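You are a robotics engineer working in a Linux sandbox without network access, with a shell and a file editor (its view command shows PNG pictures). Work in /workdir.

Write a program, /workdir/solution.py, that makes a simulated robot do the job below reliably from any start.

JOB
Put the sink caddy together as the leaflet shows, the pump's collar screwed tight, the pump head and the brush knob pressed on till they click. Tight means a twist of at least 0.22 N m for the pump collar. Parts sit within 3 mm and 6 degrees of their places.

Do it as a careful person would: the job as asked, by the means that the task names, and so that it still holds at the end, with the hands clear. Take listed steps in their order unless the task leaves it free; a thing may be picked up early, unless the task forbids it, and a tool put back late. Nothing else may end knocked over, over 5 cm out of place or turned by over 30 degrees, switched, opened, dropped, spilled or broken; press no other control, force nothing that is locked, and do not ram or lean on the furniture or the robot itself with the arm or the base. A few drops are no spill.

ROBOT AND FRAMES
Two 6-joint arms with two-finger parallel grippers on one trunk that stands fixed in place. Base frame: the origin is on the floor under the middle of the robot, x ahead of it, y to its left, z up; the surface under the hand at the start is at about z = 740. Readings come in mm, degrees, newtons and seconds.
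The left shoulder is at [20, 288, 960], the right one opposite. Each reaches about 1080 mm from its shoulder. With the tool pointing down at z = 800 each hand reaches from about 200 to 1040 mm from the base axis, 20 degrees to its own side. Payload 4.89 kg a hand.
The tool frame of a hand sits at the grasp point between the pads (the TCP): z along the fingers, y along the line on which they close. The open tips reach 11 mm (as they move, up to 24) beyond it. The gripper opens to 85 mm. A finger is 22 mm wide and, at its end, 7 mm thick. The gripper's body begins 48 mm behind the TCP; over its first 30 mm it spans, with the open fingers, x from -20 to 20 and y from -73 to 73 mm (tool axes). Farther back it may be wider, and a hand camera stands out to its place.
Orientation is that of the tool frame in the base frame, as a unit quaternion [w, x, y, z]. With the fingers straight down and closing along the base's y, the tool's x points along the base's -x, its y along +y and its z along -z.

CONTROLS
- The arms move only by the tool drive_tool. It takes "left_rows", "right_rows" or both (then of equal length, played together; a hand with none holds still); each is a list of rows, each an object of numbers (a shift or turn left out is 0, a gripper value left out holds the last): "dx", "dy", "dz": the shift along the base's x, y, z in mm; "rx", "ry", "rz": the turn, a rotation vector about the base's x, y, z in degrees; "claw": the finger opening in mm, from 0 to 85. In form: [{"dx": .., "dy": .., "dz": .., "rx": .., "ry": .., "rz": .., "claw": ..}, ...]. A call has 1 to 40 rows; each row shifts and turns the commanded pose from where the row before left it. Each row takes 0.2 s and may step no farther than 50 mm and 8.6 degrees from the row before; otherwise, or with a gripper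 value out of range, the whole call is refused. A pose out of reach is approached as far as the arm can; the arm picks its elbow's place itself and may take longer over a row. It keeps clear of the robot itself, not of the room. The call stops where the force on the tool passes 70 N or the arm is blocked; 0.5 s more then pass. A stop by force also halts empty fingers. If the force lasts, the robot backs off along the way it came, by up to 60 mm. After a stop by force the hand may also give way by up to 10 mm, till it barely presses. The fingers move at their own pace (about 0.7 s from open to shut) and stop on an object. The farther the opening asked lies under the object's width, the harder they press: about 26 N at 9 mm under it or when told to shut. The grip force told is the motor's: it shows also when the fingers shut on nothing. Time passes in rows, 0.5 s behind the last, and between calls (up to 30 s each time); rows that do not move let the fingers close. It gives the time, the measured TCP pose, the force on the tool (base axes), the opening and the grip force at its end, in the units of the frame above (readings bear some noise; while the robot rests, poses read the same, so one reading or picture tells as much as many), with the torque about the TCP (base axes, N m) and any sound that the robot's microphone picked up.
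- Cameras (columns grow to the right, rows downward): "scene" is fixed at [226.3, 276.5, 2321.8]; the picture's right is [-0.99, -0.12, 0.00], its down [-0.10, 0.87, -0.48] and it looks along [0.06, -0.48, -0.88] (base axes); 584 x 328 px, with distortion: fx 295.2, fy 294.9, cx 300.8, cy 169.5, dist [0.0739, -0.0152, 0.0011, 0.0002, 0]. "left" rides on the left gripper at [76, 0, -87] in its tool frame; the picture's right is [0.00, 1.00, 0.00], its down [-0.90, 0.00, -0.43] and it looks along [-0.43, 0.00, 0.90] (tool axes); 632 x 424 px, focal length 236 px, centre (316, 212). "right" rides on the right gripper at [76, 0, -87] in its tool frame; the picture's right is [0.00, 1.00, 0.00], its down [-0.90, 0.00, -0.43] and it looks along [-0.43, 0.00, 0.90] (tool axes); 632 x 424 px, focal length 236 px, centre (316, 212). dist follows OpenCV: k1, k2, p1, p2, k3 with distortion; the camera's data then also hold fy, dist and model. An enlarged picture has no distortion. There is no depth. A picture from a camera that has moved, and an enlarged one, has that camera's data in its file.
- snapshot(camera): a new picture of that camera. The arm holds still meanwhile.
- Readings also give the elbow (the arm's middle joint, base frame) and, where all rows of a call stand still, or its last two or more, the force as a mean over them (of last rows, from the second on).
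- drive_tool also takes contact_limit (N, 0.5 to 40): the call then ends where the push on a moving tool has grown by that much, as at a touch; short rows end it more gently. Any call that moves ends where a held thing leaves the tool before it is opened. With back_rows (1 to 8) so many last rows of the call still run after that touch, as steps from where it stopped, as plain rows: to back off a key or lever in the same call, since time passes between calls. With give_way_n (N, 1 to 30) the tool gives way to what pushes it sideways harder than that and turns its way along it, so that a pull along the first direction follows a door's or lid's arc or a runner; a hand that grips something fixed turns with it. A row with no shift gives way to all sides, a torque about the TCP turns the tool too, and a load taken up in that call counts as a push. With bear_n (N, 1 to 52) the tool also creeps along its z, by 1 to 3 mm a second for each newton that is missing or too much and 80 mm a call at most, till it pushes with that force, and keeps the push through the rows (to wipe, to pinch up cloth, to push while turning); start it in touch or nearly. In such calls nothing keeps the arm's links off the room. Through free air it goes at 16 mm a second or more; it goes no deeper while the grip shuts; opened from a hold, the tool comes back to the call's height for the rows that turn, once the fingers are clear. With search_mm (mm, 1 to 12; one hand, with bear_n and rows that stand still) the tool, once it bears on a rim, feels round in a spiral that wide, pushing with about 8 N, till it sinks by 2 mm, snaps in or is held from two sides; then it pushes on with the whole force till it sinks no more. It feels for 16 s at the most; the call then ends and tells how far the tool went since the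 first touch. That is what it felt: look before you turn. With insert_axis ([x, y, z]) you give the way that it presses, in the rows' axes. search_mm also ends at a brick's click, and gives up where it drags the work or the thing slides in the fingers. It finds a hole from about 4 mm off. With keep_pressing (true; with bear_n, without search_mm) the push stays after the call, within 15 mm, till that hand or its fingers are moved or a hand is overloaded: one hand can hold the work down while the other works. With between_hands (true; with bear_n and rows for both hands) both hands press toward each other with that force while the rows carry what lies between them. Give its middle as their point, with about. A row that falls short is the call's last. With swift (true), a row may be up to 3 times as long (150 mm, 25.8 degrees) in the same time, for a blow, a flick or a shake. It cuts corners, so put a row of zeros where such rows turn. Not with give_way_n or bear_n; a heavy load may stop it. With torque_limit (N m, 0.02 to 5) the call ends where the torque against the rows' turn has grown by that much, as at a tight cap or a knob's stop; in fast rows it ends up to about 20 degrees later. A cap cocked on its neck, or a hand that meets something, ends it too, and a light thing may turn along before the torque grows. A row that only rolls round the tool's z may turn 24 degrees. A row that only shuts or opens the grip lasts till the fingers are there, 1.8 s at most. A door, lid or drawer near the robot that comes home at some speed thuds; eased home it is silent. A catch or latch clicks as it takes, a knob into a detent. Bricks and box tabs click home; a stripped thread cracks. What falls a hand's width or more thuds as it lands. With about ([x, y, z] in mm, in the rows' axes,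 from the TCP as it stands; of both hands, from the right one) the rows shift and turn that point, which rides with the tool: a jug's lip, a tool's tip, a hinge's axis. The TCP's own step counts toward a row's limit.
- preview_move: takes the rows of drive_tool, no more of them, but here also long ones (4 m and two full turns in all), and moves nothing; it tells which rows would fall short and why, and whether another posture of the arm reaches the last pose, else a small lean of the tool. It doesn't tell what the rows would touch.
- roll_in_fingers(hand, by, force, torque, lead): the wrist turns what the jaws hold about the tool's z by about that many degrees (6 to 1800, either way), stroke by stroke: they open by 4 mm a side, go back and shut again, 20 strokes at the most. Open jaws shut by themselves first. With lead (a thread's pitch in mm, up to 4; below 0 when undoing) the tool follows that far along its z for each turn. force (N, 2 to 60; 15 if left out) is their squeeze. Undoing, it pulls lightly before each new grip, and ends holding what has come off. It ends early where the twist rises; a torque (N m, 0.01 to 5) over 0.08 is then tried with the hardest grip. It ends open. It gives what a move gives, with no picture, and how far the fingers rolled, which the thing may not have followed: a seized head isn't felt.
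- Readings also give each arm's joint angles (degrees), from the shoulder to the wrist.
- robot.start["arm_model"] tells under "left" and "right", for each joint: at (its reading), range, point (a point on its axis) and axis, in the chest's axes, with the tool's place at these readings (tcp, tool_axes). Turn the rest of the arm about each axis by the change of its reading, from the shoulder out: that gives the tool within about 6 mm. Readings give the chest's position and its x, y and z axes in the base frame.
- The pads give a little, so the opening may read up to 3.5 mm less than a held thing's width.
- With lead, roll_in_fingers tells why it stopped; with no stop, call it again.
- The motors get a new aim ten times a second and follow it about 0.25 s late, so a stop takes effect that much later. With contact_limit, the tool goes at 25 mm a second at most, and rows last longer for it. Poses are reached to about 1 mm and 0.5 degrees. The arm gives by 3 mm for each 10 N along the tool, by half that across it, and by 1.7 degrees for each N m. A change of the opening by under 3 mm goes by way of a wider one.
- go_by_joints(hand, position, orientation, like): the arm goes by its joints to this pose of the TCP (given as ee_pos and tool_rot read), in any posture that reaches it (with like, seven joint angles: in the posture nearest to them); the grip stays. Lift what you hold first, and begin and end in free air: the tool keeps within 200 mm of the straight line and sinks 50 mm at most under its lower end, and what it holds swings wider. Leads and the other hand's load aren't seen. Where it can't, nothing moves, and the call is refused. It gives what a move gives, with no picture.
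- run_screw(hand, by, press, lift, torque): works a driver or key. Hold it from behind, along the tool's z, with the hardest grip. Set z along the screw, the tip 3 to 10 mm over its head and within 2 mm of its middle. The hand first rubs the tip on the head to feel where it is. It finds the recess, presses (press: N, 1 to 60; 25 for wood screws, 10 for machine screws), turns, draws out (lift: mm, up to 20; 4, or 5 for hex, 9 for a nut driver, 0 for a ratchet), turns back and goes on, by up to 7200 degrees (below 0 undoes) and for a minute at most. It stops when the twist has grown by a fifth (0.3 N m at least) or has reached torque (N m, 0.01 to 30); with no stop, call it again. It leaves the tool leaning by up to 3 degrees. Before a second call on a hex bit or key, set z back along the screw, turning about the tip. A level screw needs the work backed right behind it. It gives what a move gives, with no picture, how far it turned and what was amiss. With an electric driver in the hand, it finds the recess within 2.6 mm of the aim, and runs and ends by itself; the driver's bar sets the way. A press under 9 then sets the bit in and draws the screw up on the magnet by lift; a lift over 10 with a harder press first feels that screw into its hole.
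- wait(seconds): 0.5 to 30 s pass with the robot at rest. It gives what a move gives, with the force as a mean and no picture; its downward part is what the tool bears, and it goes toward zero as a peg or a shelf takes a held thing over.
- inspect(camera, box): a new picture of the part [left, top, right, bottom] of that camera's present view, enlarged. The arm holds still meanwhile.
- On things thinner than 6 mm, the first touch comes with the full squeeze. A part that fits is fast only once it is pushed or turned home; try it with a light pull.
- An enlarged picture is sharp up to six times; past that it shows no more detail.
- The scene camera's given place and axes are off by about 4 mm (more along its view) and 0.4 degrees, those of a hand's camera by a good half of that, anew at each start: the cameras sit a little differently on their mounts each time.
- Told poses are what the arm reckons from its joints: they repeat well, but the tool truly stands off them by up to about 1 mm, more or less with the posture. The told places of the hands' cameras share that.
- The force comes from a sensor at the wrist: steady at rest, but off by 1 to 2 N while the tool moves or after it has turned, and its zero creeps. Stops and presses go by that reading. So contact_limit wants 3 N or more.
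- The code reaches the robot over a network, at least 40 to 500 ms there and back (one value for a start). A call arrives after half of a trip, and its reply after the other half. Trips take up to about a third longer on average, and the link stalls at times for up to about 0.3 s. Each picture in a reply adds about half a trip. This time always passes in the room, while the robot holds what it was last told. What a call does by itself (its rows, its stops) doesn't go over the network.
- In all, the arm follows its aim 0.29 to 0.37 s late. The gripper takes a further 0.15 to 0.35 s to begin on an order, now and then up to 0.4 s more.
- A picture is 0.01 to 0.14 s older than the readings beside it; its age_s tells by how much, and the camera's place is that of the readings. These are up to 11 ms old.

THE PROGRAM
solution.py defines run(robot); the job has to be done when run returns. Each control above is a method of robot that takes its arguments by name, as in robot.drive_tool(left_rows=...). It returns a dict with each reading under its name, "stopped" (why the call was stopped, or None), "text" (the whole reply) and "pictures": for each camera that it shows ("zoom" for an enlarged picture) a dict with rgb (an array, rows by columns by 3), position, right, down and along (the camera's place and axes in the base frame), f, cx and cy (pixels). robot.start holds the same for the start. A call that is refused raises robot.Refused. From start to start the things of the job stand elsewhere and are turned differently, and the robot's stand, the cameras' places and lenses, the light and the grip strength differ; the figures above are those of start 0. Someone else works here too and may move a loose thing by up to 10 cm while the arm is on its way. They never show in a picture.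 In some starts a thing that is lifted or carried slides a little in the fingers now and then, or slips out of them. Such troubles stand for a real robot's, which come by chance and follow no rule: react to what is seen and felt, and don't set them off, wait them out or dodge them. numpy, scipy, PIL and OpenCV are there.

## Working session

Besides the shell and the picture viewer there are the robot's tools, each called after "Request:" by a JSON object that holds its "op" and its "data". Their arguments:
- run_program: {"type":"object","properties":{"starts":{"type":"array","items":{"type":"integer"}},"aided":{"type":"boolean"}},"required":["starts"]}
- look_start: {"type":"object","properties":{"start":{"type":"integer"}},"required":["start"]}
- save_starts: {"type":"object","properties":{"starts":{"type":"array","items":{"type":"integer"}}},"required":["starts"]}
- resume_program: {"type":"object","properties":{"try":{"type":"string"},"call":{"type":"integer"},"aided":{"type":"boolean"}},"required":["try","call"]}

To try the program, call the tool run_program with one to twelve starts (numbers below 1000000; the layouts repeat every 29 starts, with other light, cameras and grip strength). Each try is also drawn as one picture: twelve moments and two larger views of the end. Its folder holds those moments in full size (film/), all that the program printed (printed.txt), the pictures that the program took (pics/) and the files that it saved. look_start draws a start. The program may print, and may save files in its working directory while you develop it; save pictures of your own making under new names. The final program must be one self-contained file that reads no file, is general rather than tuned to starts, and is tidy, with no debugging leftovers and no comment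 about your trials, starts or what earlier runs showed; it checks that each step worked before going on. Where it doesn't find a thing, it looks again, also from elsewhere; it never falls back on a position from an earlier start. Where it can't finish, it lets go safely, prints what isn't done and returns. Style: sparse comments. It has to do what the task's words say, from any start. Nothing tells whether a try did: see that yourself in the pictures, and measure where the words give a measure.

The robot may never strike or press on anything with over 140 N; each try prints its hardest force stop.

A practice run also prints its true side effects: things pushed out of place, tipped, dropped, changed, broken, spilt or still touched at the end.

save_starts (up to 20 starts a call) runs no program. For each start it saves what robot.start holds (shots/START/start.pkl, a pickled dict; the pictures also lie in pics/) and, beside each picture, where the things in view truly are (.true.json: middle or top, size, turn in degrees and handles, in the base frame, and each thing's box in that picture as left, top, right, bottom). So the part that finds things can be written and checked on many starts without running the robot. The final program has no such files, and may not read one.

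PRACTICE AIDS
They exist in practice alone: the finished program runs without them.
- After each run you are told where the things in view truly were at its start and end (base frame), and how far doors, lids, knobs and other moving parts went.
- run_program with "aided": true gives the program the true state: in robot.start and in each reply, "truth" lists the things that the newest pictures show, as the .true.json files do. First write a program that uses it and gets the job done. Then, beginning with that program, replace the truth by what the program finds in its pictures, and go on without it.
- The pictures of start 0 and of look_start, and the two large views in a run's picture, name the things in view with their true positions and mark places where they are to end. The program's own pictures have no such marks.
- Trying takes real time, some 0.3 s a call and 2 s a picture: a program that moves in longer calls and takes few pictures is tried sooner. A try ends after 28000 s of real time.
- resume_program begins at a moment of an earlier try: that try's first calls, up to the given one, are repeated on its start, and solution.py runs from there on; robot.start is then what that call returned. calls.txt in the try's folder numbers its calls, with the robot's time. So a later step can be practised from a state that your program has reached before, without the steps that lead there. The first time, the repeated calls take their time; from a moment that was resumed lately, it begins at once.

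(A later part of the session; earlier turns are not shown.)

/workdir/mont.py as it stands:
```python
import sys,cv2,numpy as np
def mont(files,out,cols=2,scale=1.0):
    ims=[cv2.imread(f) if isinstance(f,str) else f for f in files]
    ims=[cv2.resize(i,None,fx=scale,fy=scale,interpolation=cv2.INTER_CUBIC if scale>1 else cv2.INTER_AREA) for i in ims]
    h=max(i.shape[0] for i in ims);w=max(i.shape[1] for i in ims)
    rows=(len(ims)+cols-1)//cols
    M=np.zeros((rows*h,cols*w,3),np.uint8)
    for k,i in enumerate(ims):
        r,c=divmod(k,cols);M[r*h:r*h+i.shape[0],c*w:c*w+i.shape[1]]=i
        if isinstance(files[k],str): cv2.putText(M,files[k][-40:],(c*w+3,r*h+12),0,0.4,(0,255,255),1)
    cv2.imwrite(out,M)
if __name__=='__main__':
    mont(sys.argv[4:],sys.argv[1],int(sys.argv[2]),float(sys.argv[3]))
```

Request:
{"op": "run_program", "data": {"starts": [116,117,118,121,122,130], "aided": true}}

```text
start 116: the program ran to its end; ended at 1759 s after 876 calls; force stops 0; side effects: none; picture: runs/027_start116/film.png
truly, at the start (base frame, mm): sink caddy middle [678.0, -229.0, 756.0], turned -104.0 degrees; drain grid middle [834.0, -408.0, 756.0], turned -70.0 degrees; sponge fin middle [817.0, 22.0, 799.0], turned -81.0 degrees; brush cup middle [875.0, -80.0, 758.0], turned -35.0 degrees; brush head middle [667.0, -421.0, 769.0], turned 61.0 degrees; soap bottle middle [655.0, -28.0, 794.0], turned 29.0 degrees; neck seal middle [953.0, 32.0, 744.0], turned -110.0 degrees; pump barrel middle [884.0, 32.0, 814.0], turned -81.0 degrees; pump spring middle [640.0, 125.0, 757.0], turned -82.0 degrees; pump piston middle [877.0, 175.0, 765.0], turned -44.0 degrees; brush knob middle [923.0, -238.0, 763.0], turned 117.0 degrees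; pump collar middle [693.0, 106.0, 754.0], turned -39.0 degrees; pump head middle [784.0, -232.0, 751.0], turned 176.0 degrees; cracked seal middle [700.0, 370.0, 745.0], turned -90.0 degrees; parts rack middle [850.0, 52.0, 770.0], turned -81.0 degrees
truly, at the end (base frame, mm): sink caddy middle [678.0, -229.0, 756.0], turned -104.0 degrees; drain grid middle [834.0, -408.0, 756.0], turned -70.0 degrees; sponge fin middle [817.0, 22.0, 799.0], turned -81.0 degrees; brush cup middle [875.0, -80.0, 758.0], turned -35.0 degrees; brush head middle [667.0, -421.0, 769.0], turned 61.0 degrees; soap bottle middle [698.0, -148.0, 805.0], turned -16.0 degrees; neck seal middle [698.0, -148.0, 863.0], turned -70.0 degrees; pump barrel middle [698.0, -149.0, 819.0], turned -97.0 degrees; pump spring middle [698.0, -148.0, 839.0], turned -121.0 degrees; pump piston middle [698.0, -148.0, 881.0], turned -69.0 degrees; brush knob middle [923.0, -238.0, 763.0], turned 117.0 degrees; pump collar middle [698.0, -148.0, 859.0], turned -69.0 degrees; pump head middle [783.0, -229.0, 751.0], turned 176.0 degrees; new seal middle [700.0, 460.0, 745.0], turned -90.0 degrees; cracked seal middle [700.0, 370.0, 745.0], turned -90.0 degrees

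start 117: the program ran to its end; ended at 1595 s after 789 calls; force stops 0; side effects: none; picture: runs/027_start117/film.png
truly, at the start (base frame, mm): sink caddy middle [763.0, -46.0, 756.0], turned -91.0 degrees; drain grid middle [822.0, -281.0, 756.0], turned -56.0 degrees; sponge fin middle [893.0, 118.0, 799.0], turned -84.0 degrees; brush cup middle [692.0, -244.0, 758.0], turned -110.0 degrees; brush head middle [661.0, 7.0, 769.0], turned -82.0 degrees; soap bottle middle [875.0, 31.0, 794.0], turned 158.0 degrees; neck seal middle [902.0, 276.0, 744.0], turned 42.0 degrees; pump barrel middle [960.0, 125.0, 814.0], turned -84.0 degrees; pump spring middle [765.0, 132.0, 757.0], turned -141.0 degrees; pump piston middle [963.0, 29.0, 765.0], turned 131.0 degrees; brush knob middle [911.0, -159.0, 763.0], turned -58.0 degrees; pump collar middle [845.0, 325.0, 754.0], turned -84.0 degrees; pump head middle [771.0, 238.0, 751.0], turned -2.0 degrees; cracked seal middle [700.0, 470.0, 745.0], turned -90.0 degrees; new seal middle [700.0, 560.0, 745.0], turned -90.0 degrees
truly, at the end (base frame, mm): sink caddy middle [763.0, -46.0, 756.0], turned -91.0 degrees; drain grid middle [822.0, -281.0, 756.0], turned -56.0 degrees; sponge fin middle [893.0, 118.0, 799.0], turned -84.0 degrees; brush cup middle [692.0, -244.0, 758.0], turned -110.0 degrees; brush head middle [661.0, 7.0, 769.0], turned -82.0 degrees; soap bottle middle [765.0, 37.0, 805.0], turned 177.0 degrees; neck seal middle [765.0, 37.0, 863.0], turned 23.0 degrees; pump barrel middle [765.0, 37.0, 819.0], turned -94.0 degrees; pump spring middle [765.0, 39.0, 839.0], turned -148.0 degrees; pump piston middle [765.0, 38.0, 881.0], turned 124.0 degrees; brush knob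 middle [911.0, -159.0, 763.0], turned -58.0 degrees; pump collar middle [765.0, 37.0, 859.0], turned -170.0 degrees; pump head middle [735.0, 200.0, 751.0], turned -7.0 degrees; cracked seal middle [700.0, 470.0, 745.0], turned -90.0 degrees

start 118: the program ran to its end; ended at 994 s after 489 calls; force stops 0; side effects: none; picture: runs/027_start118/film.png
truly, at the start (base frame, mm): sink caddy middle [780.0, -40.0, 756.0], turned -90.0 degrees; drain grid middle [843.0, -327.0, 756.0], turned 165.0 degrees; sponge fin middle [901.0, 94.0, 799.0], turned -74.0 degrees; brush cup middle [788.0, -229.0, 758.0], turned -175.0 degrees; brush head middle [952.0, -316.0, 769.0], turned 53.0 degrees; soap bottle middle [728.0, 264.0, 794.0], turned -75.0 degrees; neck seal middle [816.0, 179.0, 744.0], turned 22.0 degrees; pump barrel middle [908.0, 145.0, 772.0], turned 113.0 degrees; pump spring middle [687.0, -59.0, 757.0], turned -37.0 degrees; pump piston middle [751.0, 116.0, 765.0], turned 10.0 degrees; brush knob middle [881.0, -122.0, 763.0], turned 39.0 degrees; pump collar middle [653.0, 5.0, 754.0], turned -82.0 degrees; pump head middle [641.0, -180.0, 751.0], turned -107.0 degrees; cracked seal middle [700.0, 470.0, 745.0], turned -90.0 degrees; parts rack middle [931.0, 129.0, 770.0], turned -74.0 degrees
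truly, at the end (base frame, mm): sink caddy middle [780.0, -40.0, 756.0], turned -90.0 degrees; drain grid middle [843.0, -327.0, 756.0], turned 165.0 degrees; sponge fin middle [901.0, 94.0, 799.0], turned -74.0 degrees; brush cup middle [788.0, -229.0, 758.0], turned -175.0 degrees; brush head middle [952.0, -316.0, 769.0], turned 53.0 degrees; soap bottle middle [780.0, 43.0, 805.0], turned -90.0 degrees; neck seal middle [780.0, 43.0, 863.0], turned 22.0 degrees; pump barrel middle [779.0, 43.0, 819.0], turned 80.0 degrees; pump spring middle [779.0, 44.0, 839.0], turned -24.0 degrees; pump piston middle [779.0, 43.0, 881.0], turned 40.0 degrees; brush knob middle [881.0, -122.0, 763.0], turned 39.0 degrees; pump collar middle [653.0, 5.0, 754.0], turned -82.0 degrees; pump head middle [641.0, -180.0, 751.0], turned -107.0 degrees; cracked seal middle [700.0, 470.0, 745.0], turned -90.0 degrees

start 121: the program ran to its end; ended at 1360 s after 706 calls; force stops 0; side effects: none; picture: runs/027_start121/film.png
truly, at the start (base frame, mm): sink caddy middle [828.0, -124.0, 756.0], turned -26.0 degrees; drain grid middle [634.0, -312.0, 756.0], turned -70.0 degrees; sponge fin middle [743.0, 101.0, 799.0], turned -126.0 degrees; brush cup middle [901.0, -290.0, 758.0], turned 85.0 degrees; brush head middle [648.0, -175.0, 769.0], turned -91.0 degrees; soap bottle middle [636.0, 277.0, 794.0], turned 92.0 degrees; neck seal middle [715.0, 277.0, 744.0], turned 121.0 degrees; pump barrel middle [799.0, 61.0, 814.0], turned -126.0 degrees; pump spring middle [705.0, 216.0, 757.0], turned -70.0 degrees; pump piston middle [737.0, 218.0, 765.0], turned 121.0 degrees; brush knob middle [755.0, -256.0, 763.0], turned -57.0 degrees; pump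 collar middle [733.0, 401.0, 754.0], turned -30.0 degrees; pump head middle [662.0, 4.0, 751.0], turned 98.0 degrees; cracked seal middle [700.0, 470.0, 745.0], turned -90.0 degrees
truly, at the end (base frame, mm): sink caddy middle [828.0, -124.0, 756.0], turned -26.0 degrees; drain grid middle [894.0, -156.0, 767.0], turned -24.0 degrees; sponge fin middle [894.0, -156.0, 791.0], turned -23.0 degrees; brush cup middle [818.0, -118.0, 769.0], turned 24.0 degrees; brush head middle [818.0, -119.0, 784.0], turned -163.0 degrees; soap bottle middle [753.0, -88.0, 805.0], turned 63.0 degrees; neck seal middle [753.0, -88.0, 863.0], turned 103.0 degrees; pump spring middle [753.0, -88.0, 839.0], turned -124.0 degrees; pump piston middle [753.0, -88.0, 881.0], turned 86.0 degrees; brush knob middle [818.0, -119.0, 824.0], turned -125.0 degrees; pump collar middle [753.0, -88.0, 859.0], turned -57.0 degrees; pump head middle [747.0, -101.0, 906.0], turned -25.0 degrees; cracked seal middle [700.0, 470.0, 745.0], turned -90.0 degrees

start 122: the program ran to its end; ended at 1066 s after 347 calls; force stops 0; side effects: none; picture: runs/027_start122/film.png
truly, at the start (base frame, mm): sink caddy middle [800.0, -29.0, 756.0], turned -136.0 degrees; drain grid middle [838.0, -157.0, 756.0], turned -29.0 degrees; sponge fin middle [1000.0, 97.0, 799.0], turned -136.0 degrees; brush cup middle [734.0, -210.0, 758.0], turned 152.0 degrees; brush head middle [627.0, -19.0, 769.0], turned -41.0 degrees; soap bottle middle [969.0, -45.0, 794.0], turned 42.0 degrees; neck seal middle [777.0, 91.0, 744.0], turned -154.0 degrees; pump barrel middle [1047.0, 48.0, 814.0], turned -136.0 degrees; pump spring middle [945.0, 236.0, 757.0], turned 95.0 degrees; pump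 piston middle [903.0, -92.0, 765.0], turned -2.0 degrees; brush knob middle [647.0, -119.0, 763.0], turned 120.0 degrees; pump collar middle [792.0, 193.0, 754.0], turned -47.0 degrees; pump head middle [896.0, 177.0, 751.0], turned -39.0 degrees
truly, at the end (base frame, mm): sink caddy middle [800.0, -29.0, 756.0], turned -136.0 degrees; drain grid middle [838.0, -157.0, 756.0], turned -29.0 degrees; sponge fin middle [1000.0, 97.0, 799.0], turned -136.0 degrees; brush cup middle [734.0, -210.0, 758.0], turned 152.0 degrees; brush head middle [627.0, -19.0, 769.0], turned -41.0 degrees; soap bottle middle [860.0, 28.0, 805.0], turned 44.0 degrees; neck seal middle [860.0, 28.0, 863.0], turned -153.0 degrees; pump barrel middle [1047.0, 48.0, 814.0], turned -136.0 degrees; pump spring middle [945.0, 236.0, 757.0], turned 95.0 degrees; pump piston middle [903.0, -92.0, 765.0], turned -2.0 degrees; brush knob middle [647.0, -119.0, 763.0], turned 120.0 degrees; pump collar middle [792.0, 193.0, 754.0], turned -47.0 degrees; pump head middle [896.0, 177.0, 751.0], turned -39.0 degrees

start 130: the program ran to its end; ended at 1241 s after 576 calls; force stops 0; side effects: none; picture: runs/027_start130/film.png
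truly, at the start (base frame, mm): sink caddy middle [739.0, 44.0, 756.0], turned 84.0 degrees; drain grid middle [697.0, -155.0, 756.0], turned -50.0 degrees; sponge fin middle [741.0, 275.0, 799.0], turned -76.0 degrees; brush cup middle [877.0, -213.0, 758.0], turned -150.0 degrees; brush head middle [848.0, -59.0, 769.0], turned -92.0 degrees; soap bottle middle [784.0, 458.0, 794.0], turned -48.0 degrees; neck seal middle [626.0, 186.0, 744.0], turned 105.0 degrees; pump barrel middle [807.0, 292.0, 814.0], turned -76.0 degrees; pump spring middle [874.0, 299.0, 757.0], turned 6.0 degrees; pump piston middle [661.0, 51.0, 765.0], turned 128.0 degrees; brush knob middle [841.0, 29.0, 763.0], turned 163.0 degrees; pump collar middle [924.0, 90.0, 754.0], turned 159.0 degrees; pump head middle [646.0, 405.0, 751.0], turned 3.0 degrees; parts rack middle [772.0, 309.0, 770.0], turned -76.0 degrees; cracked seal middle [700.0, 570.0, 745.0], turned -90.0 degrees; scrap tray middle [860.0, 600.0, 752.0], turned -90.0 degrees
truly, at the end (base frame, mm): sink caddy middle [739.0, 44.0, 756.0], turned 84.0 degrees; drain grid middle [697.0, -155.0, 756.0], turned -50.0 degrees; sponge fin middle [741.0, 278.0, 800.0], turned -76.0 degrees; brush cup middle [877.0, -213.0, 758.0], turned -150.0 degrees; brush head middle [848.0, -59.0, 769.0], turned -92.0 degrees; soap bottle middle [731.0, -38.0, 805.0], turned -96.0 degrees; neck seal middle [731.0, -38.0, 863.0], turned 90.0 degrees; pump barrel middle [731.0, -39.0, 819.0], turned -121.0 degrees; pump spring middle [731.0, -38.0, 839.0], turned 2.0 degrees; pump piston middle [731.0, -38.0, 881.0], turned 104.0 degrees; brush knob middle [841.0, 29.0, 763.0], turned 163.0 degrees; pump collar middle [653.0, 90.0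, 759.0], turned 89.0 degrees; pump head middle [646.0, 405.0, 751.0], turned 3.0 degrees
```

```bash
cd /workdir; grep -h END runs/027*/log.txt; grep -v -E " find " runs/027_start121/log.txt | sed 's/  */ /g; s/\[ /[/g; s/ tilt 0//' | cut -c1-130 | head -150
```

```text
876/1759 END real 2080 cpu 74 MB 255 views 276
789/1594 END real 1757 cpu 66 MB 251 views 250
489/994 END real 1075 cpu 125 MB 272 views 208
706/1360 END real 1807 cpu 63 MB 302 views 119
347/1065 END real 1130 cpu 211 MB 241 views 166
576/1241 END real 1418 cpu 104 MB 282 views 182
39/62 survey 21 [0.93, 0.94]
39/62 == bottle
45/88 track caddy v23,24 q0.92 [828. -123.4 -0.3] t0 y-26 err [0. 0.6 -0.6]
49/98 track bottle v25,26 q0.73 [635.5 277.2 0.1] t0 y3 err [-0.5 0.2 0.1] dyaw 1
49/98 pick bottle left w52 open74 cost 0.0
52/104 seen bottle v27 q0.84 [0.4 -0.2 -0. ]
65/124 held bottle v28 q0.76 d [-0.2 -0.2 0.3] r [-0.1 -0.1 0. ] err [-0.6 0.2 0.9] dyaw 1
67/134 held bottle v29 q0.78 d [-0.2 -0.1 10.6] r [-0. -0.2 0.1] err [-0. -0. 0.5] tilt 1 dyaw 0
67/134 seen caddy v29 q0.89 [0.6 -0.1 0. ]
72/144 feel 4 True left [-0.5 -0.6 2.3] F [0.4 0.4 0.2] foot 11.5
80/156 track bottle v30,31 q0.74 [752.8 -87.8 11.3] t0 y-26 err [-0.2 0.2 0.3] dyaw 0
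80/156 check bottle OK [-0.3 -0.4 0.2]
80/156 == seal
84/168 track seal v32,33 q0.71 [714.1 278. 0.4] t0 y0 err [-0.9 1. 0.4]
84/168 pick seal left w28 open50 cost 1.4
87/173 seen seal v34 q0.73 [0.4 -0.3 0. ]
100/194 held seal v35 q0.73 d [-0.4 -0. -1.5] r [0.1 -0.3 -0. ] err [-0. -0.1 1.1] tilt 2
102/202 held seal v36 q0.72 d [0.1 0. -0. ] r [0. -0. -0.] err [-0.3 0.6 0.6] tilt 2
102/202 seen bottle v36 q0.75 [-0.1 0. -0. ]
107/210 feel 4 False left [-0.2 -0.2 2.7] F [0. -0.6 3.2] foot 120.5
115/221 track seal v37,38 q0.64 [752.2 -88.1 119.9] t0 y-30 err [0.2 -0.1 0.9]
115/221 check seal OK [-0.6 -0.1 0.6]
115/221 == barrel
119/230 track bottle v39,40 q0.80 [752.9 -87.8 11.5] t0 y-25 err [-0.1 0.2 0.5] dyaw 1
123/237 track barrel v41,42 q0.66 [798.6 61.7 22.3] t0 y-126 err [-0.4 0.7 0.3]
123/237 pick barrel left tilt 15 w28 open50 cost 0.3
126/242 seen barrel v43 q0.64 [-0.1 -0.1 0. ]
137/260 held barrel v44 q0.62 d [-0.4 0. -0. ] r [0. -0. -0.] err [0.3 0.6 0. ]
139/264 held barrel v45 q0.68 d [-0. -0. 0.] r [0. 0. -0.] err [0.3 -0.1 0.8]
139/264 seen bottle v45 q0.77 [-0.6 0.3 -0. ]
145/284 feel 4 False left [0.5 -0.9 -1.6] F [-0.1 -0.4 -0.4] foot 37.8
153/296 track barrel v46,47 q0.77 [752.9 -88.3 27.8] t0 y-30 err [-0.1 0.7 0.8]
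153/296 check barrel OK [0.2 -0.4 0.2]
153/296 == spring
157/308 track spring v48,49 q0.73 [704.1 216.1 1.2] t0 y0 err [-0.9 0.1 1. ]
157/308 pick spring left w11 open33 cost 0.0
160/315 seen spring v50 q0.72 [-0.1 -0.1 0. ]
169/330 held spring v51 q0.51 d [-0.6 0.1 0. ] r [-0. -0.8 -0. ] err [-0.4 0.3 1.2]
171/338 held spring v52 q0.54 d [-0. -0. 0.] r [0. -0. 0.] err [-0.1 0.6 1. ] tilt 1
171/338 seen barrel v52 q0.79 [0.3 0.1 0. ]
174/344 feel 4 False left [-0.2 -0.2 -0.2] F [-0.3 0.4 0.3] foot 120.7
182/357 track barrel v53,54 q0.72 [752.8 -88.5 27.6] t0 y-30 err [-0.2 0.5 0.6]
182/357 check spring OK [0. 0. 0.]
182/357 == piston
186/370 track piston v55,56 q0.85 [736.9 218.7 0.5] t0 y0 err [-0.1 0.7 0.5]
186/370 pick piston left w9 open31 cost 0.0
189/379 seen piston v57 q0.86 [0. -0.1 -0. ]
199/394 held piston v58 q0.94 d [-0.8 -0.2 -0.1] r [0. -0.3 -0. ] err [0.2 -0.1 0.1]
201/402 held piston v59 q0.91 d [-0. 0.1 0. ] r [-0. -0. -0.] err [0.2 0. -0.2]
201/402 seen barrel v59 q0.83 [0.2 0.4 0. ]
206/412 feel 4 False left [-0.2 -0.5 1.1] F [-0.2 -0.2 2.8] foot 116.3
214/424 track piston v60,61 q0.85 [752.8 -88.1 115.8] t0 y-30 err [-0.2 -0.1 -0.2]
214/424 check piston OK [-0.1 0.1 -0.7]
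214/424 == collar
218/432 track barrel v62,63 q0.78 [752.8 -88.3 27.4] t0 y-30 err [-0.2 0.7 0.4]
222/444 track collar v64,65 q0.69 [732.1 401.3 -0.1] t0 y0 err [-0.9 0.3 0.4]
222/444 pick collar left w36 open58 cost 0.1
225/452 seen collar v66 q0.71 [0.6 0.2 0. ]
237/471 held collar v67 q0.53 d [-0.7 0.1 -0.5] r [0. 0. 0.] err [0.7 0.6 -0.1]
239/480 held collar v68 q0.61 d [-0. 0. -0.1] r [-0. 0. 0.] err [0.9 0.3 0.3]
239/480 seen barrel v68 q0.82 [0.1 0.1 0. ]
244/494 feel 4 True left [0. 0.6 1.5] F [0.3 -0.5 0.5] foot 114.5
271/579 turn 35 True F [0.9 -2.6 1. ] M 0.02 z 873.7
293/610 tighten False 1 1 1 1 3 4 6 5 5 3 5 5 4 6 6 4 5 4 6 5 2 2
298/624 turn 35 True F [0.3 0.1 0.4] M 0.00 z 873.9
320/654 tighten False -1 -1 0 0 3 1 3 3 3 3 4 4 3 4 3 3 2 4 4 5 1 0
329/693 turn 35 True F [-0.9 -3.1 0. ] M 0.04 z 872.7
351/723 tighten False 3 4 3 4 4 5 6 6 5 6 6 6 7 7 8 6 7 7 7 7 3 4
359/750 turn 35 True F [0.1 -2.4 0.1] M 0.04 z 872.9
379/778 tighten True 2 1 1 2 10 10 10 12 12 16 15 18 19 24 25 29 29 33 3 2
387/789 track collar v69,70 q0.72 [753.4 -87.7 105.4] t0 y0 err [0.4 0.3 0.9]
387/789 check collar OK [0.6 0.5 -9. ]
387/789 == head
394/814 track piston v71,72 q0.84 [753. -87.7 116.5] t0 y-30 err [0. 0.3 0.5]
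398/823 track head v73,74 q0.75 [648.5 3.2 -0. ] t0 y98 err [-0.1 1.1 -0. ] dyaw 0
398/823 pick head right w26 open48 cost 0.1
401/827 seen head v75 q0.83 [0.2 -0.1 -0. ]
414/847 held head v76 q0.82 d [-0.5 -0. -0.2] r [-0. -0. 0.] err [1.1 0.3 0.2] dyaw -0
416/852 held head v77 q0.80 d [-0. -0. -0.] r [0. -0. 0.5] err [-0.3 0.3 0.2] dyaw -0
416/852 seen piston v77 q0.76 [0.1 0.7 0. ]
421/860 feel 4 True left [-0.2 -0. 6.7] F [0.1 -0.2 -0.1] foot 162.1
422/865 ! snap None
422/865 feel 12 False left [1.1 0.5 4.7] F [-0.3 -0.1 8.7] foot 155.3
431/879 track head v78,79 q0.83 [752.9 -87.2 156.8] t2 y-25 err [-0.1 1.3 1.3] tilt 2 dyaw -0
431/879 check head OK [-0.1 0.5 1.3]
431/879 == cup
435/888 track caddy v80,81 q0.89 [828. -122.8 0.1] t0 y-26 err [-0. 1.2 -0.2]
439/896 track cup v82,83 q0.64 [901. -289.1 0.7] t0 y0 err [-0. 0.9 0.7]
439/896 pick cup right w56 open78 cost 0.1
442/904 seen cup v84 q0.55 [0.2 -0.1 -0. ]
455/925 held cup v85 q0.57 d [-0.2 0. 0.2] r [0. 0.1 0. ] err [0.1 0.5 0.3]
457/930 held cup v86 q0.75 d [0.3 -0. -0. ] r [-0. 0. -0.] err [-0.4 0.7 0.9]
457/930 seen caddy v86 q0.85 [0.4 -0.5 0. ]
459/936 feel 4 False left [0.4 0. 0.4] F [0. 0.2 -0.4] foot 17.5
467/949 track cup v87,88 q0.71 [817.6 -117.8 11.3] t0 y-60 err [-0.4 1.2 0.3]
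467/949 check cup OK [0.6 -0. 0.2]
467/949 == brush
471/959 track brush v89,90 q0.59 [648.1 -174.5 0.2] t0 y0 err [0.1 0.5 0.3]
471/959 pick brush right w45 open67 cost 0.1
474/967 seen brush v91 q0.61 [0.8 0.2 0. ]
484/983 held brush v92 q0.70 d [-0.5 -0.1 -0.3] r [-0. -0. 0.] err [0.5 0.9 1. ]
486/991 held brush v93 q0.71 d [-0. 0. -0.] r [-0. 0. 0.] err [0.3 0.7 1.5]
486/991 seen cup v93 q0.73 [0.3 -0.3 0. ]
491/1002 feel 4 False left [-0.3 -0.2 0.4] F [0.4 -0.1 -0.8] foot 21.7
499/1015 track brush v94,95 q0.73 [817.5 -118.2 15.5] t0 y-60 err [-0.5 0.8 0.6]
499/1015 check brush OK [-0.1 -0.2 0. ]
499/1015 == knob
503/1024 track knob v96,97 q0.80 [754.5 -255.5 0.8] t0 y0 err [-0.5 0.5 0.8]
503/1024 pick knob right w36 open58 cost 0.0
506/1030 seen knob v98 q0.84 [0.3 0.2 -0. ]
516/1046 held knob v99 q0.78 d [-1. -1.3 -0.7] r [2.8 -1.1 -0.3] err [0.3 0.4 0. ] tilt 3
518/1050 held knob v100 q0.84 d [-4.7 -0.3 0.9] r [0.9 -0.3 -2.2] err [0.3 -0.2 0.2] tilt 1
518/1050 seen brush v100 q0.76 [0.3 -0. 0. ]
520/1055 feel 4 False left [0.1 -0. 0.7] F [0. 0.6 1.8] foot 62.3
521/1058 ! snap None
521/1058 feel 12 False left [0.4 -0.2 4.3] F [-1. -0.7 9.5] foot 61.1
530/1073 track knob v101,102 q0.82 [817.9 -117.8 62. ] t0 y-60 err [-0.1 1.2 1. ]
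530/1073 check knob OK [0. -0.1 0.4]
530/1073 == grid
534/1079 track caddy v103,104 q0.85 [827.9 -123. -0. ] t0 y-26 err [-0.1 1. -0.3]
538/1088 track grid v105,106 q0.76 [634.3 -311.5 0.7] t0 y110 err [0.3 0.5 0.5] dyaw 0
538/1088 pick grid right w52 open74 cost 0.4
541/1093 seen grid v107 q0.69 [0.4 -0.3 -0. ]
554/1114 held grid v108 q0.50 d [-0.8 1.2 15.3] r [-2.2 6.9 -0.7] err [2.4 -1.3 -7.9] dyaw 1
556/1120 held grid v109 q0.64 d [0.2 -1.1 -8.6] r [1. -9.5 0.4] err [-0.8 0.5 0.9] tilt 7 dyaw 0
556/1120 seen caddy v109 q0.76 [0.1 -0.1 0. ]
561/1130 feel 4 False left [0.1 -0.2 -0.4] F [-0.1 0.4 0.2] foot 16.6
569/1142 track grid v110,111 q0.39 [892.4 -153.9 10.9] t0 y-23 err [-1.6 2.1 -0.3] dyaw 3
569/1142 check grid OK [-1.3 0.8 -0.4]
569/1142 == fin
573/1152 track fin v112,113 q0.85 [744.2 100.7 22.2] t0 y-125 err [-0.8 0.7 0.5] dyaw -0
573/1152 pick fin right w6 open28 cost 0.1
576/1157 seen fin v114 q0.80 [0.4 -0.1 0. ]
589/1177 held fin v115 q0.77 d [0.1 0. 0. ] r [-0. 0. 0.] err [-0.3 1.3 -0.1] dyaw 0
591/1184 held fin v116 q0.71 d [0.1 -0.1 -0. ] r [-0. 0. -0.] err [0.5 -0.1 -0.5] dyaw 0
591/1184 seen grid v116 q0.43 [0.2 -0.2 -0. ]
594/1189 feel 4 True left [-0.1 0.2 30.7] F [-0.4 0.1 0.9] foot 43.1
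598/1194 feel 4 True left [0.5 0.4 30.5] F [0. 0.1 1. ] foot 42.9
601/1199 feel 4 True left [0.1 -0.1 30.5] F [0.2 -0.6 0.6] foot 42.9
607/1207 feel 4 True left [-0.4 -0.2 30.6] F [-0.3 -0.2 1. ] foot 43.0
613/1216 feel 4 True left [0.4 -0.3 30.5] F [0. 0.3 0.7] foot 42.9
622/1228 feel 4 True left [0.3 0.1 30.6] F [0.1 -0.2 1. ] foot 43.0
628/1236 feel 4 True left [0.3 0.3 30.5] F [0.4 -0.1 0.5] foot 42.9
635/1246 feel 4 True left [0.6 0.2 30.5] F [-0.3 -0.3 0.5] foot 42.9
642/1256 feel 4 True left [-0. 0. 30.7] F [-0.1 -0.1 1.3] foot 43.1
651/1268 feel 4 True left [-0.4 0.4 30.6] F [0. -0.3 1.2] foot 43.0
660/1281 feel 4 True left [0.5 -0.7 30.6] F [0.3 -0.1 0.8] foot 43.0
669/1293 feel 4 True left [0.3 -0.6 30.6] F [0.4 0.1 0.4] foot 43.0
674/1300 feel 4 True left [0.1 0.1 31. ] F [0.1 0.1 0.9] foot 43.4
681/1310 feel 4 True left [0.4 0.1 30.8] F [0.3 0.5 0.9] foot 43.2
```

```bash
cd /workdir && wc -l src/*.py devlog.py dev.py && cat build.sh && cat src/j_job.py
```

```text
  215 src/a_geom.py
   63 src/b_parts.py
   51 src/c_hand.py
  176 src/d_view.py
  131 src/e_fit.py
  143 src/f_arm.py
   95 src/g_scene.py
   62 src/g_scene2.py
  211 src/h_plan.py
  423 src/j_job.py
   86 devlog.py
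   36 dev.py
 1692 total
#!/bin/sh
cd /workdir; if [ "$1" = final ]; then cat src/*.py > solution.py; else cat src/*.py devlog.py $1 > solution.py; fi; python -m py_compile solution.py


# ---------------------------------------------------------------- the job

SURVEY = ((490, 130), (660, 110), (830, 110), (830, 350), (660, 350), (500, 360))
SURVEY_BOXES = {-1: (20, 25, 350, 246), 1: (282, 25, 612, 246)}
FINDING_ORDER = 'caddy rack fin bottle brush knob grid head seal piston cup barrel collar spring'.split()
IN_RACK = {'fin': Pose((25, -30, 22)), 'barrel': Pose((25, 30, 22))}
HOPS = [r * turn(Z, a) @ X for r, count in ((1.1, 6), (2.2, 10)) for a in np.arange(count) * 360 / count]
PITCH, THREAD, TWIST = 3, 9, 0.31
TRIES = 7


def credible(name, quality):
    return quality > (0.27 if name == 'spring' else 0.36)


class Job:
    def __init__(self, robot):
        self.robot = robot
        self.arms = [Arm(robot, 'left'), Arm(robot, 'right')]
        self.scene = Scene()
        self.poses = self.scene.poses
        self.done, self.fastened, self.mirages = [], set(), []
        self.origin = self.fresh = None

    # ------------------------------------------------------------ moving

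    def use(self, arm):
        if arm is not self.arm:
            self.park(self.arm)
            self.arm, self.fresh = arm, None

    def park(self, arm):
        self.travel(Pose(np.array([390, -440, 1060]) * arm.mirror, turn(Y, -15) @ DOWN), arm)

    def travel(self, goal, arm=None):
        arm = arm or self.arm
        route = plan_route(self.scene, arm, goal)
        if route is None:
            raise Trouble(f'no clear way for the {arm.side} hand')
        arm.follow(route, 20 if arm.holding else 45)

    def rise(self, room):
        """Lifts the hand until it, and what it holds, has that much room."""
        arm = self.arm
        tools = arm.pose + np.arange(0, 160, 4)[:, None] * Z
        gap = np.where(arm.posture(tools)[0] > -6, clearance(self.scene, arm, tools), -np.inf)
        arm.move(tools[np.minimum(gap, room).argmax()], 7)

    def withdraw(self):
        arm = self.arm
        arm.let_go(arm.opening + RELEASE)
        tools = stack([arm.pose.back(d) for d in range(0, STAND_OFF + 1, 10)])
        gap = clearance(self.scene, arm, tools)
        arm.move(tools[np.cumprod(gap > min(gap[0], 0) - 3).sum() - 1], 8)
        self.rise(20)
        arm.set_fingers(OPEN)

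    # ------------------------------------------------------------ looking

    def survey(self):
        views = []
        for arm in sorted(self.arms, key=lambda arm: arm is not self.arm):
            self.use(arm)
            own = []
            for x, y in SURVEY:
                pose = Pose(np.array([x, -y, 1045]) * arm.mirror, turn(Y, -15) @ DOWN)
                boxes = [box for side, box in SURVEY_BOXES.items()
                         if cell_of(pose.p + (120, 110 * side, 0), self.scene.inland) > -60]
                if not boxes or clearance(self.scene, arm, pose) < 15:
                    continue
                self.travel(pose)
                if arm.calibration < 0.88:
                    arm.calibrate()
                own += [arm.view(arm.picture(box)) for box in boxes]
            tints_seen = [view.table_tint for view in own if view.table_tint is not None]
            arm.table_tint = np.median(tints_seen, 0) if tints_seen else None
            for view in own:
                view.camera = view.tool @ arm.mount
            views += own
        return views

    def find(self, name, views):
        if name in IN_RACK and 'rack' in self.poses:
            guess = self.poses['rack'] @ IN_RACK[name]
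            quality, pose = fit(name, [guess], best_views(views, name, guess, self.poses), self.poses, (3, 3, 1, 0, 0, 1))
            if quality > 0.5:
                return pose
        found = []
        for fits in sightings(self.scene, name, views):
            found += [(quality - 0.3 * sum(n == name and length(p - pose.p) < 12 for n, p in self.mirages), pose)
                      for quality, pose in fits]
            if best_of(found)[0] > 0.62:
                break
        quality, pose = best_of(found)
        return pose if quality > 0.35 else None

    def take_stock(self):
        """Looks over the whole table and finds every thing that is not where it was last seen."""
        views = self.survey()
        before = dict(self.poses)
        for name, pose in before.items():
            if name not in self.done:
                seen_from = best_views(views, name, pose, before)
                quality, now = refine(name, pose, level_frame(name, pose), seen_from, before, (2, 2, 1, 0, 0, 1))
                if quality < 0.5 or length(now.p - pose.p) > 3:
                    del self.poses[name]
        if 'caddy' not in self.poses:
            for name in self.done:
                del self.poses[name]
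        for name in FINDING_ORDER:
            if name in ('caddy', 'brush'):
                self.scene.map(views)
            pose = None if name in self.poses else self.find(name, views)
            if name == 'caddy' and name not in self.poses and before:
                move = Pose() if pose is None else pose @ before[name].inv()
                self.poses.update({seated: move @ before[seated] for seated in (name, *self.done)})
            if pose is not None:
                self.poses[name] = pose
        self.scene.map(views)

    def look(self, name, earlier):
        for tool in viewpoints(self.scene, self.arm, name, earlier):
            route = plan_route(self.scene, self.arm, tool)
            if route is not None:
                self.arm.follow(route)
                return self.arm.view_of(self.poses[name].apply(SHAPES[name].skin), 16)
        raise Trouble(f'cannot get a view of the {name}')

    def measure(self, name):
        """Takes close pictures of a thing from several sides and fits its pose to them."""
        views = [self.look(name, [])]
        for _ in range(2):
            views.append(self.look(name, views))
            quality, pose = track(name, self.poses[name], views[-2:], self.poses)
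            if credible(name, quality):
                self.poses[name], self.fresh = pose, name
                return views[-2:]
        if name != 'caddy':
            self.undo(name)
            self.mirages.append((name, self.poses.pop(name).p))
        raise Trouble(f'the {name} is not where it was')

    def look_at_held(self, around=np.zeros((0, 3))):
        arm, name = self.arm, self.arm.holding
        view = arm.view_of(np.r_[(arm.pose @ arm.in_hand).apply(SHAPES[name].skin), around], 10)
        quality, pose = track_held(name, view.tool @ arm.in_hand, view)
        if quality > 0.25:
            arm.in_hand = view.tool.inv() @ pose
        view.held = {name: view.tool @ arm.in_hand}
        return view

    def shift_seen(self, name, view):
        """How far one picture shows a thing off its known place; it must still be about there."""
        pose = self.poses[name]
        quality, now = refine(name, pose, level_frame(name, pose), [view], self.poses, (3, 3, 0.2, 0, 0, 0))
        if not credible(name, quality + 0.08) or length(now.p - pose.p) > 3:
            raise Trouble(f'the {name} has moved')
        return now.p - pose.p

    # ------------------------------------------------------------ carrying

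    def pick(self, name, start, grasp):
        arm, tool = self.arm, start.tool[grasp]
        arm.set_fingers(start.opening[grasp])
        self.travel(tool.back(STAND_OFF))
        self.shift_seen(name, arm.view_of(self.poses[name].apply(SHAPES[name].skin), 16))
        arm.move_exactly(tool.back(STAND_OFF - 15))
        if arm.feel(tool, 6, 3) and length(arm.pose.p - tool.p) > 2.5:
            raise Trouble(f'the hand met something on its way to the {name}')
        arm.move_exactly(tool)
        in_hand = arm.pose.inv() @ start.part[grasp]
        arm.grip(name, start.width[grasp])
        arm.in_hand = in_hand + ((tool.inv() @ start.part[grasp]).p - in_hand.p) * Y
        self.origin = start.part[grasp]
        del self.poses[name]
        self.rise(16)
        self.look_at_held()

    def lower(self, target, entry, slack, beyond):
        """Lowers the held part to within slack of the target, feeling for the way in where it is stopped."""
        arm = self.arm
        tool = target @ arm.in_hand.inv()
        height, lowest, hops = entry + 4, np.inf, []
        centre = shift = np.zeros(3)
        for _ in range(26):
            arm.move_exactly(tool + shift + height * Z)
            touched = arm.feel(tool + shift + -beyond * Z, 4)
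            left, loaded = arm.pose.p[2] - tool.p[2], arm.force
            if not touched or left < slack:
                return
            height = left + 2.5
            arm.move_exactly(tool + shift + height * Z)
            push = (loaded - arm.force) * [1, 1, 0]
            if left < lowest - 2:
                lowest, centre, hops = left, shift, list(HOPS)
            if length(push) > 1.2:
                shift = shift + 0.7 * unit(push)
            elif hops:
                shift = centre + hops.pop(0)
            else:
                break
        raise Trouble(f'the {arm.holding} does not go in')

    def set_down(self, target, entry=0):
        self.travel(target @ self.arm.in_hand.inv() + (entry + HOVER) * Z)
        self.look_at_held()
        self.lower(target, entry, 4, 1.5)
        self.leave()

    def leave(self):
        arm = self.arm
        if arm.holding:
            self.poses[arm.holding] = arm.pose @ arm.in_hand
        self.withdraw()

    # ------------------------------------------------------------ fitting

    def seat(self, name):
        step = STEPS[name]
        yaw = self.poses['grid' if name == 'fin' else 'caddy'].yaw
        return Pose(self.poses[step.parent].apply(step.seat), turn(Z, yaw))

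    def insert(self, name, target, drop):
        arm, step = self.arm, STEPS[name]
        self.travel(target @ arm.in_hand.inv() + (step.entry + HOVER) * Z)
        mouth = self.poses[step.parent].apply(SHAPES[step.parent].skin)
        distance = length(mouth - self.seat(name).p - step.entry * Z)
        view = self.look_at_held(mouth[distance < distance.min() + (65 if step.parent == 'caddy' else 40)])
        target += self.shift_seen(step.parent, view) / 2
        arm.sounds.clear()
        if step.snaps:
            self.lower(target, step.entry, step.entry - 3.5, 0)
            self.press(target)
        else:
            self.lower(target + drop * Z, step.entry - drop, 2.5, 0 if drop else 1.5)
        self.poses[name] = arm.pose @ arm.in_hand + -drop * Z
        if name == 'collar':
            self.screw()
        self.withdraw()

    def press(self, target):
        arm = self.arm
        home = arm.pose + (target.p - (arm.pose @ arm.in_hand).p) * Z
        for force in (0, 12, 18, 25):
            if force:
                arm.feel(home + -0.4 * force * Z, force, 0.8)
                arm.move_exactly(arm.pose + 0.5 * Z)
            if any('snap' in sound or 'click' in sound for sound in arm.sounds):
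                self.fastened.add(arm.holding)
                return
        raise Trouble(f'the {arm.holding} does not click')

    def screw(self):
        """Turns the held collar down its thread, stroke by stroke, until the twist is high enough."""
        arm, centre, first = self.arm, self.poses['collar'].p, self.arm.pose
        width = arm.width

        def at(degrees, sunk=0.0):
            return first.turned(turn(-Z, degrees), centre) + -sunk * Z

        def limit(way):
            tools = stack([at(way * degrees, THREAD) for degrees in range(10, 130, 10)])
            gap = self.scene.gap(*arm.balls(tools, width + RELEASE), ['collar']).min(1)
            return way * 10 * np.cumprod((arm.posture(tools)[0] > 3) & (gap > 0)).sum()

        low, high = limit(-1), limit(1)
        free_run = (centre[2] - self.seat('collar').p[2] + THREAD - 2.5) * 360 / PITCH
        now = turned = 0.0
        for _ in range(120):
            sunk = min(turned * PITCH / 360, THREAD - 1)
            if now > high - 12:
                arm.let_go(width + RELEASE)
                arm.follow([at(a, sunk) for a in np.linspace(now, low, int((now - low) / 8) + 2)[1:]])
                now = low
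            if not arm.holding:
                arm.move_exactly(at(now, sunk))
                arm.grip('collar', width)
            swift = turned < free_run - 10
            way = min(high - now, free_run - turned if swift else 45)
            steps = np.linspace(0, way, int(way / (8 if swift else 1.3)) + 2)[1:]
            stopped = arm.follow([at(now + a, min(sunk + a * PITCH / 360, THREAD)) for a in steps],
                                 torque_limit=0.4 if swift else 0.09)
            if stopped:
                way = wrap(-rotvec(arm.pose.R @ at(now + way / 2).R.T)[2]) + way / 2
            now, turned = now + way, turned + way
            self.poses['collar'] = Pose(centre - min(turned * PITCH / 360, THREAD) * Z)
            if stopped and self.tighten(centre, width):
                self.fastened.add('collar')
                return
            if turned > free_run + 1000:
                break
        arm.let_go(width + RELEASE)
        raise Trouble('the collar does not get tight')

    def tighten(self, centre, width):
        """Nudges the collar on; the twist is the wrist's torque less what it reads with the fingers open."""
        arm = self.arm
        arm.let_go(width + RELEASE)
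        arm.drive([{}] * 3)
        idle = arm.moment[2]
        arm.grip('collar', width)
        for _ in range(16):
            arm.follow([arm.pose.turned(turn(-Z, 0.8), centre)])
            if arm.moment[2] - idle > TWIST:
                break
        loaded = arm.moment[2]
        arm.let_go(width + RELEASE)
        arm.drive([{}] * 3)
        return loaded - arm.moment[2] > TWIST - 0.04

    def undo(self, name):
        if name in self.done:
            del self.done[self.done.index(name):]

    def check(self, name):
        """Whether a part sits in its place, as seen from close by."""
        step = STEPS[name]
        if name == 'spring':
            self.measure('barrel')
            self.poses[name] = self.seat(name)
            return True
        views = self.measure(name)
        parent = self.poses[step.parent]
        quality, parent = refine(step.parent, parent, Pose(parent.p), views, self.poses, (2, 2, 0.6, 0, 0, 0))
        if quality > 0.5:
            self.poses[step.parent] = parent
        pose, seat, middle = self.poses[name], self.seat(name), SHAPES[name].height / 2 * Z
        off = pose.apply(middle) - seat.apply(middle) + (name == 'collar') * THREAD * Z
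        lean = angle(pose.axis, Z)
        return (length(off[:2]) < (1.1 if name == 'piston' else 2.2) and abs(off[2]) < 2.5
                and (min(lean, 180 - lean) if step.reversible else lean) < 4.5
                and (not step.period or abs(wrap(pose.yaw - seat.yaw, step.period)) < 4.5))

    def carry(self, name, place):
        """One carry toward a place, which is asked for anew as things are measured; tells whether it got there."""
        step, fitting = STEPS[name], place == self.seat
        arms = self.arms
        for measured in (False, True):
            target = place(name)
            cost, *plan = plan_transfer(self.scene, self.arms, name, target, arms)
            if not np.isfinite(cost):
                raise Trouble(f'no way to grasp the {name}')
            start, goal, grasp = plan
            if not measured:
                self.use(start.arm)
                arms = [start.arm]
                if fitting and self.fresh != step.parent and goal.pose is target:
                    self.measure(step.parent)
                self.measure(name)
        self.pick(name, start, grasp)
        if fitting and goal.pose is target:
            self.insert(name, goal.part[grasp], goal.drop[grasp])
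        else:
            self.set_down(goal.part[grasp])
        return goal.pose is target

    def in_the_way(self, name):
        """A loose part that lies on the named one, or in its place."""
        ends = stack([self.poses[name], self.seat(name)])
        P = (ends[:, None] + np.arange(4, 70, 5)[:, None] * Z).apply(SHAPES[name].skin)
        for other in STEPS:
            if other != name and other in self.poses and other not in self.done:
                if SHAPES[other].distance(self.poses[other].local(P)).min() < -1.5:
                    return other

    def aside(self, name):
        return resting(name, turn(Y, STEPS[name].rests[0]), free_spots(self.scene, self.arms, name)[0])

    def advance(self, name):
        if name not in self.poses or 'caddy' not in self.poses:
            raise Trouble(f'the {name} or the caddy is not in sight')
        other = self.in_the_way(name)
        if other:
            self.carry(other, self.aside)
        elif self.carry(name, self.seat) and self.check(name):
            self.done.append(name)

    def recover(self):
        """Puts back what the hand holds and gets the hand clear."""
        arm = self.arm
        self.fresh = None
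        if arm.holding and arm.opening < arm.width - 4:
            self.poses.pop(arm.holding, None)
            arm.holding = None
        if arm.holding and arm.holding not in self.poses:
            with suppress(Trouble):
                self.rise(16)
                self.set_down(self.origin, 40 * (arm.holding in IN_RACK))
        self.leave()

    def assemble(self):
        self.scene.map([arm.view(self.robot.start['pictures'][arm.side]) for arm in self.arms])
        self.park(self.arms[1])
        tries, troubled = dict.fromkeys(STEPS, 0), True
        while len(self.done) < len(STEPS):
            name = list(STEPS)[len(self.done)]
            tries[name] += 1
            if tries[name] > TRIES:
                break
            try:
                if troubled:
                    self.take_stock()
                troubled = False
                self.advance(name)
            except (Trouble, self.robot.Refused) as trouble:
                print(f'{name}: {trouble}')
                troubled = True
                with suppress(Trouble):
                    self.recover()
        self.park(self.arm)


def run(robot):
    job = Job(robot)
    try:
        job.assemble()
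    except (Trouble, robot.Refused) as trouble:
        print(trouble)
    missing = [name for name in STEPS if name not in job.done]
    print(f'not done: {", ".join(missing)}' if missing else 'done')
```

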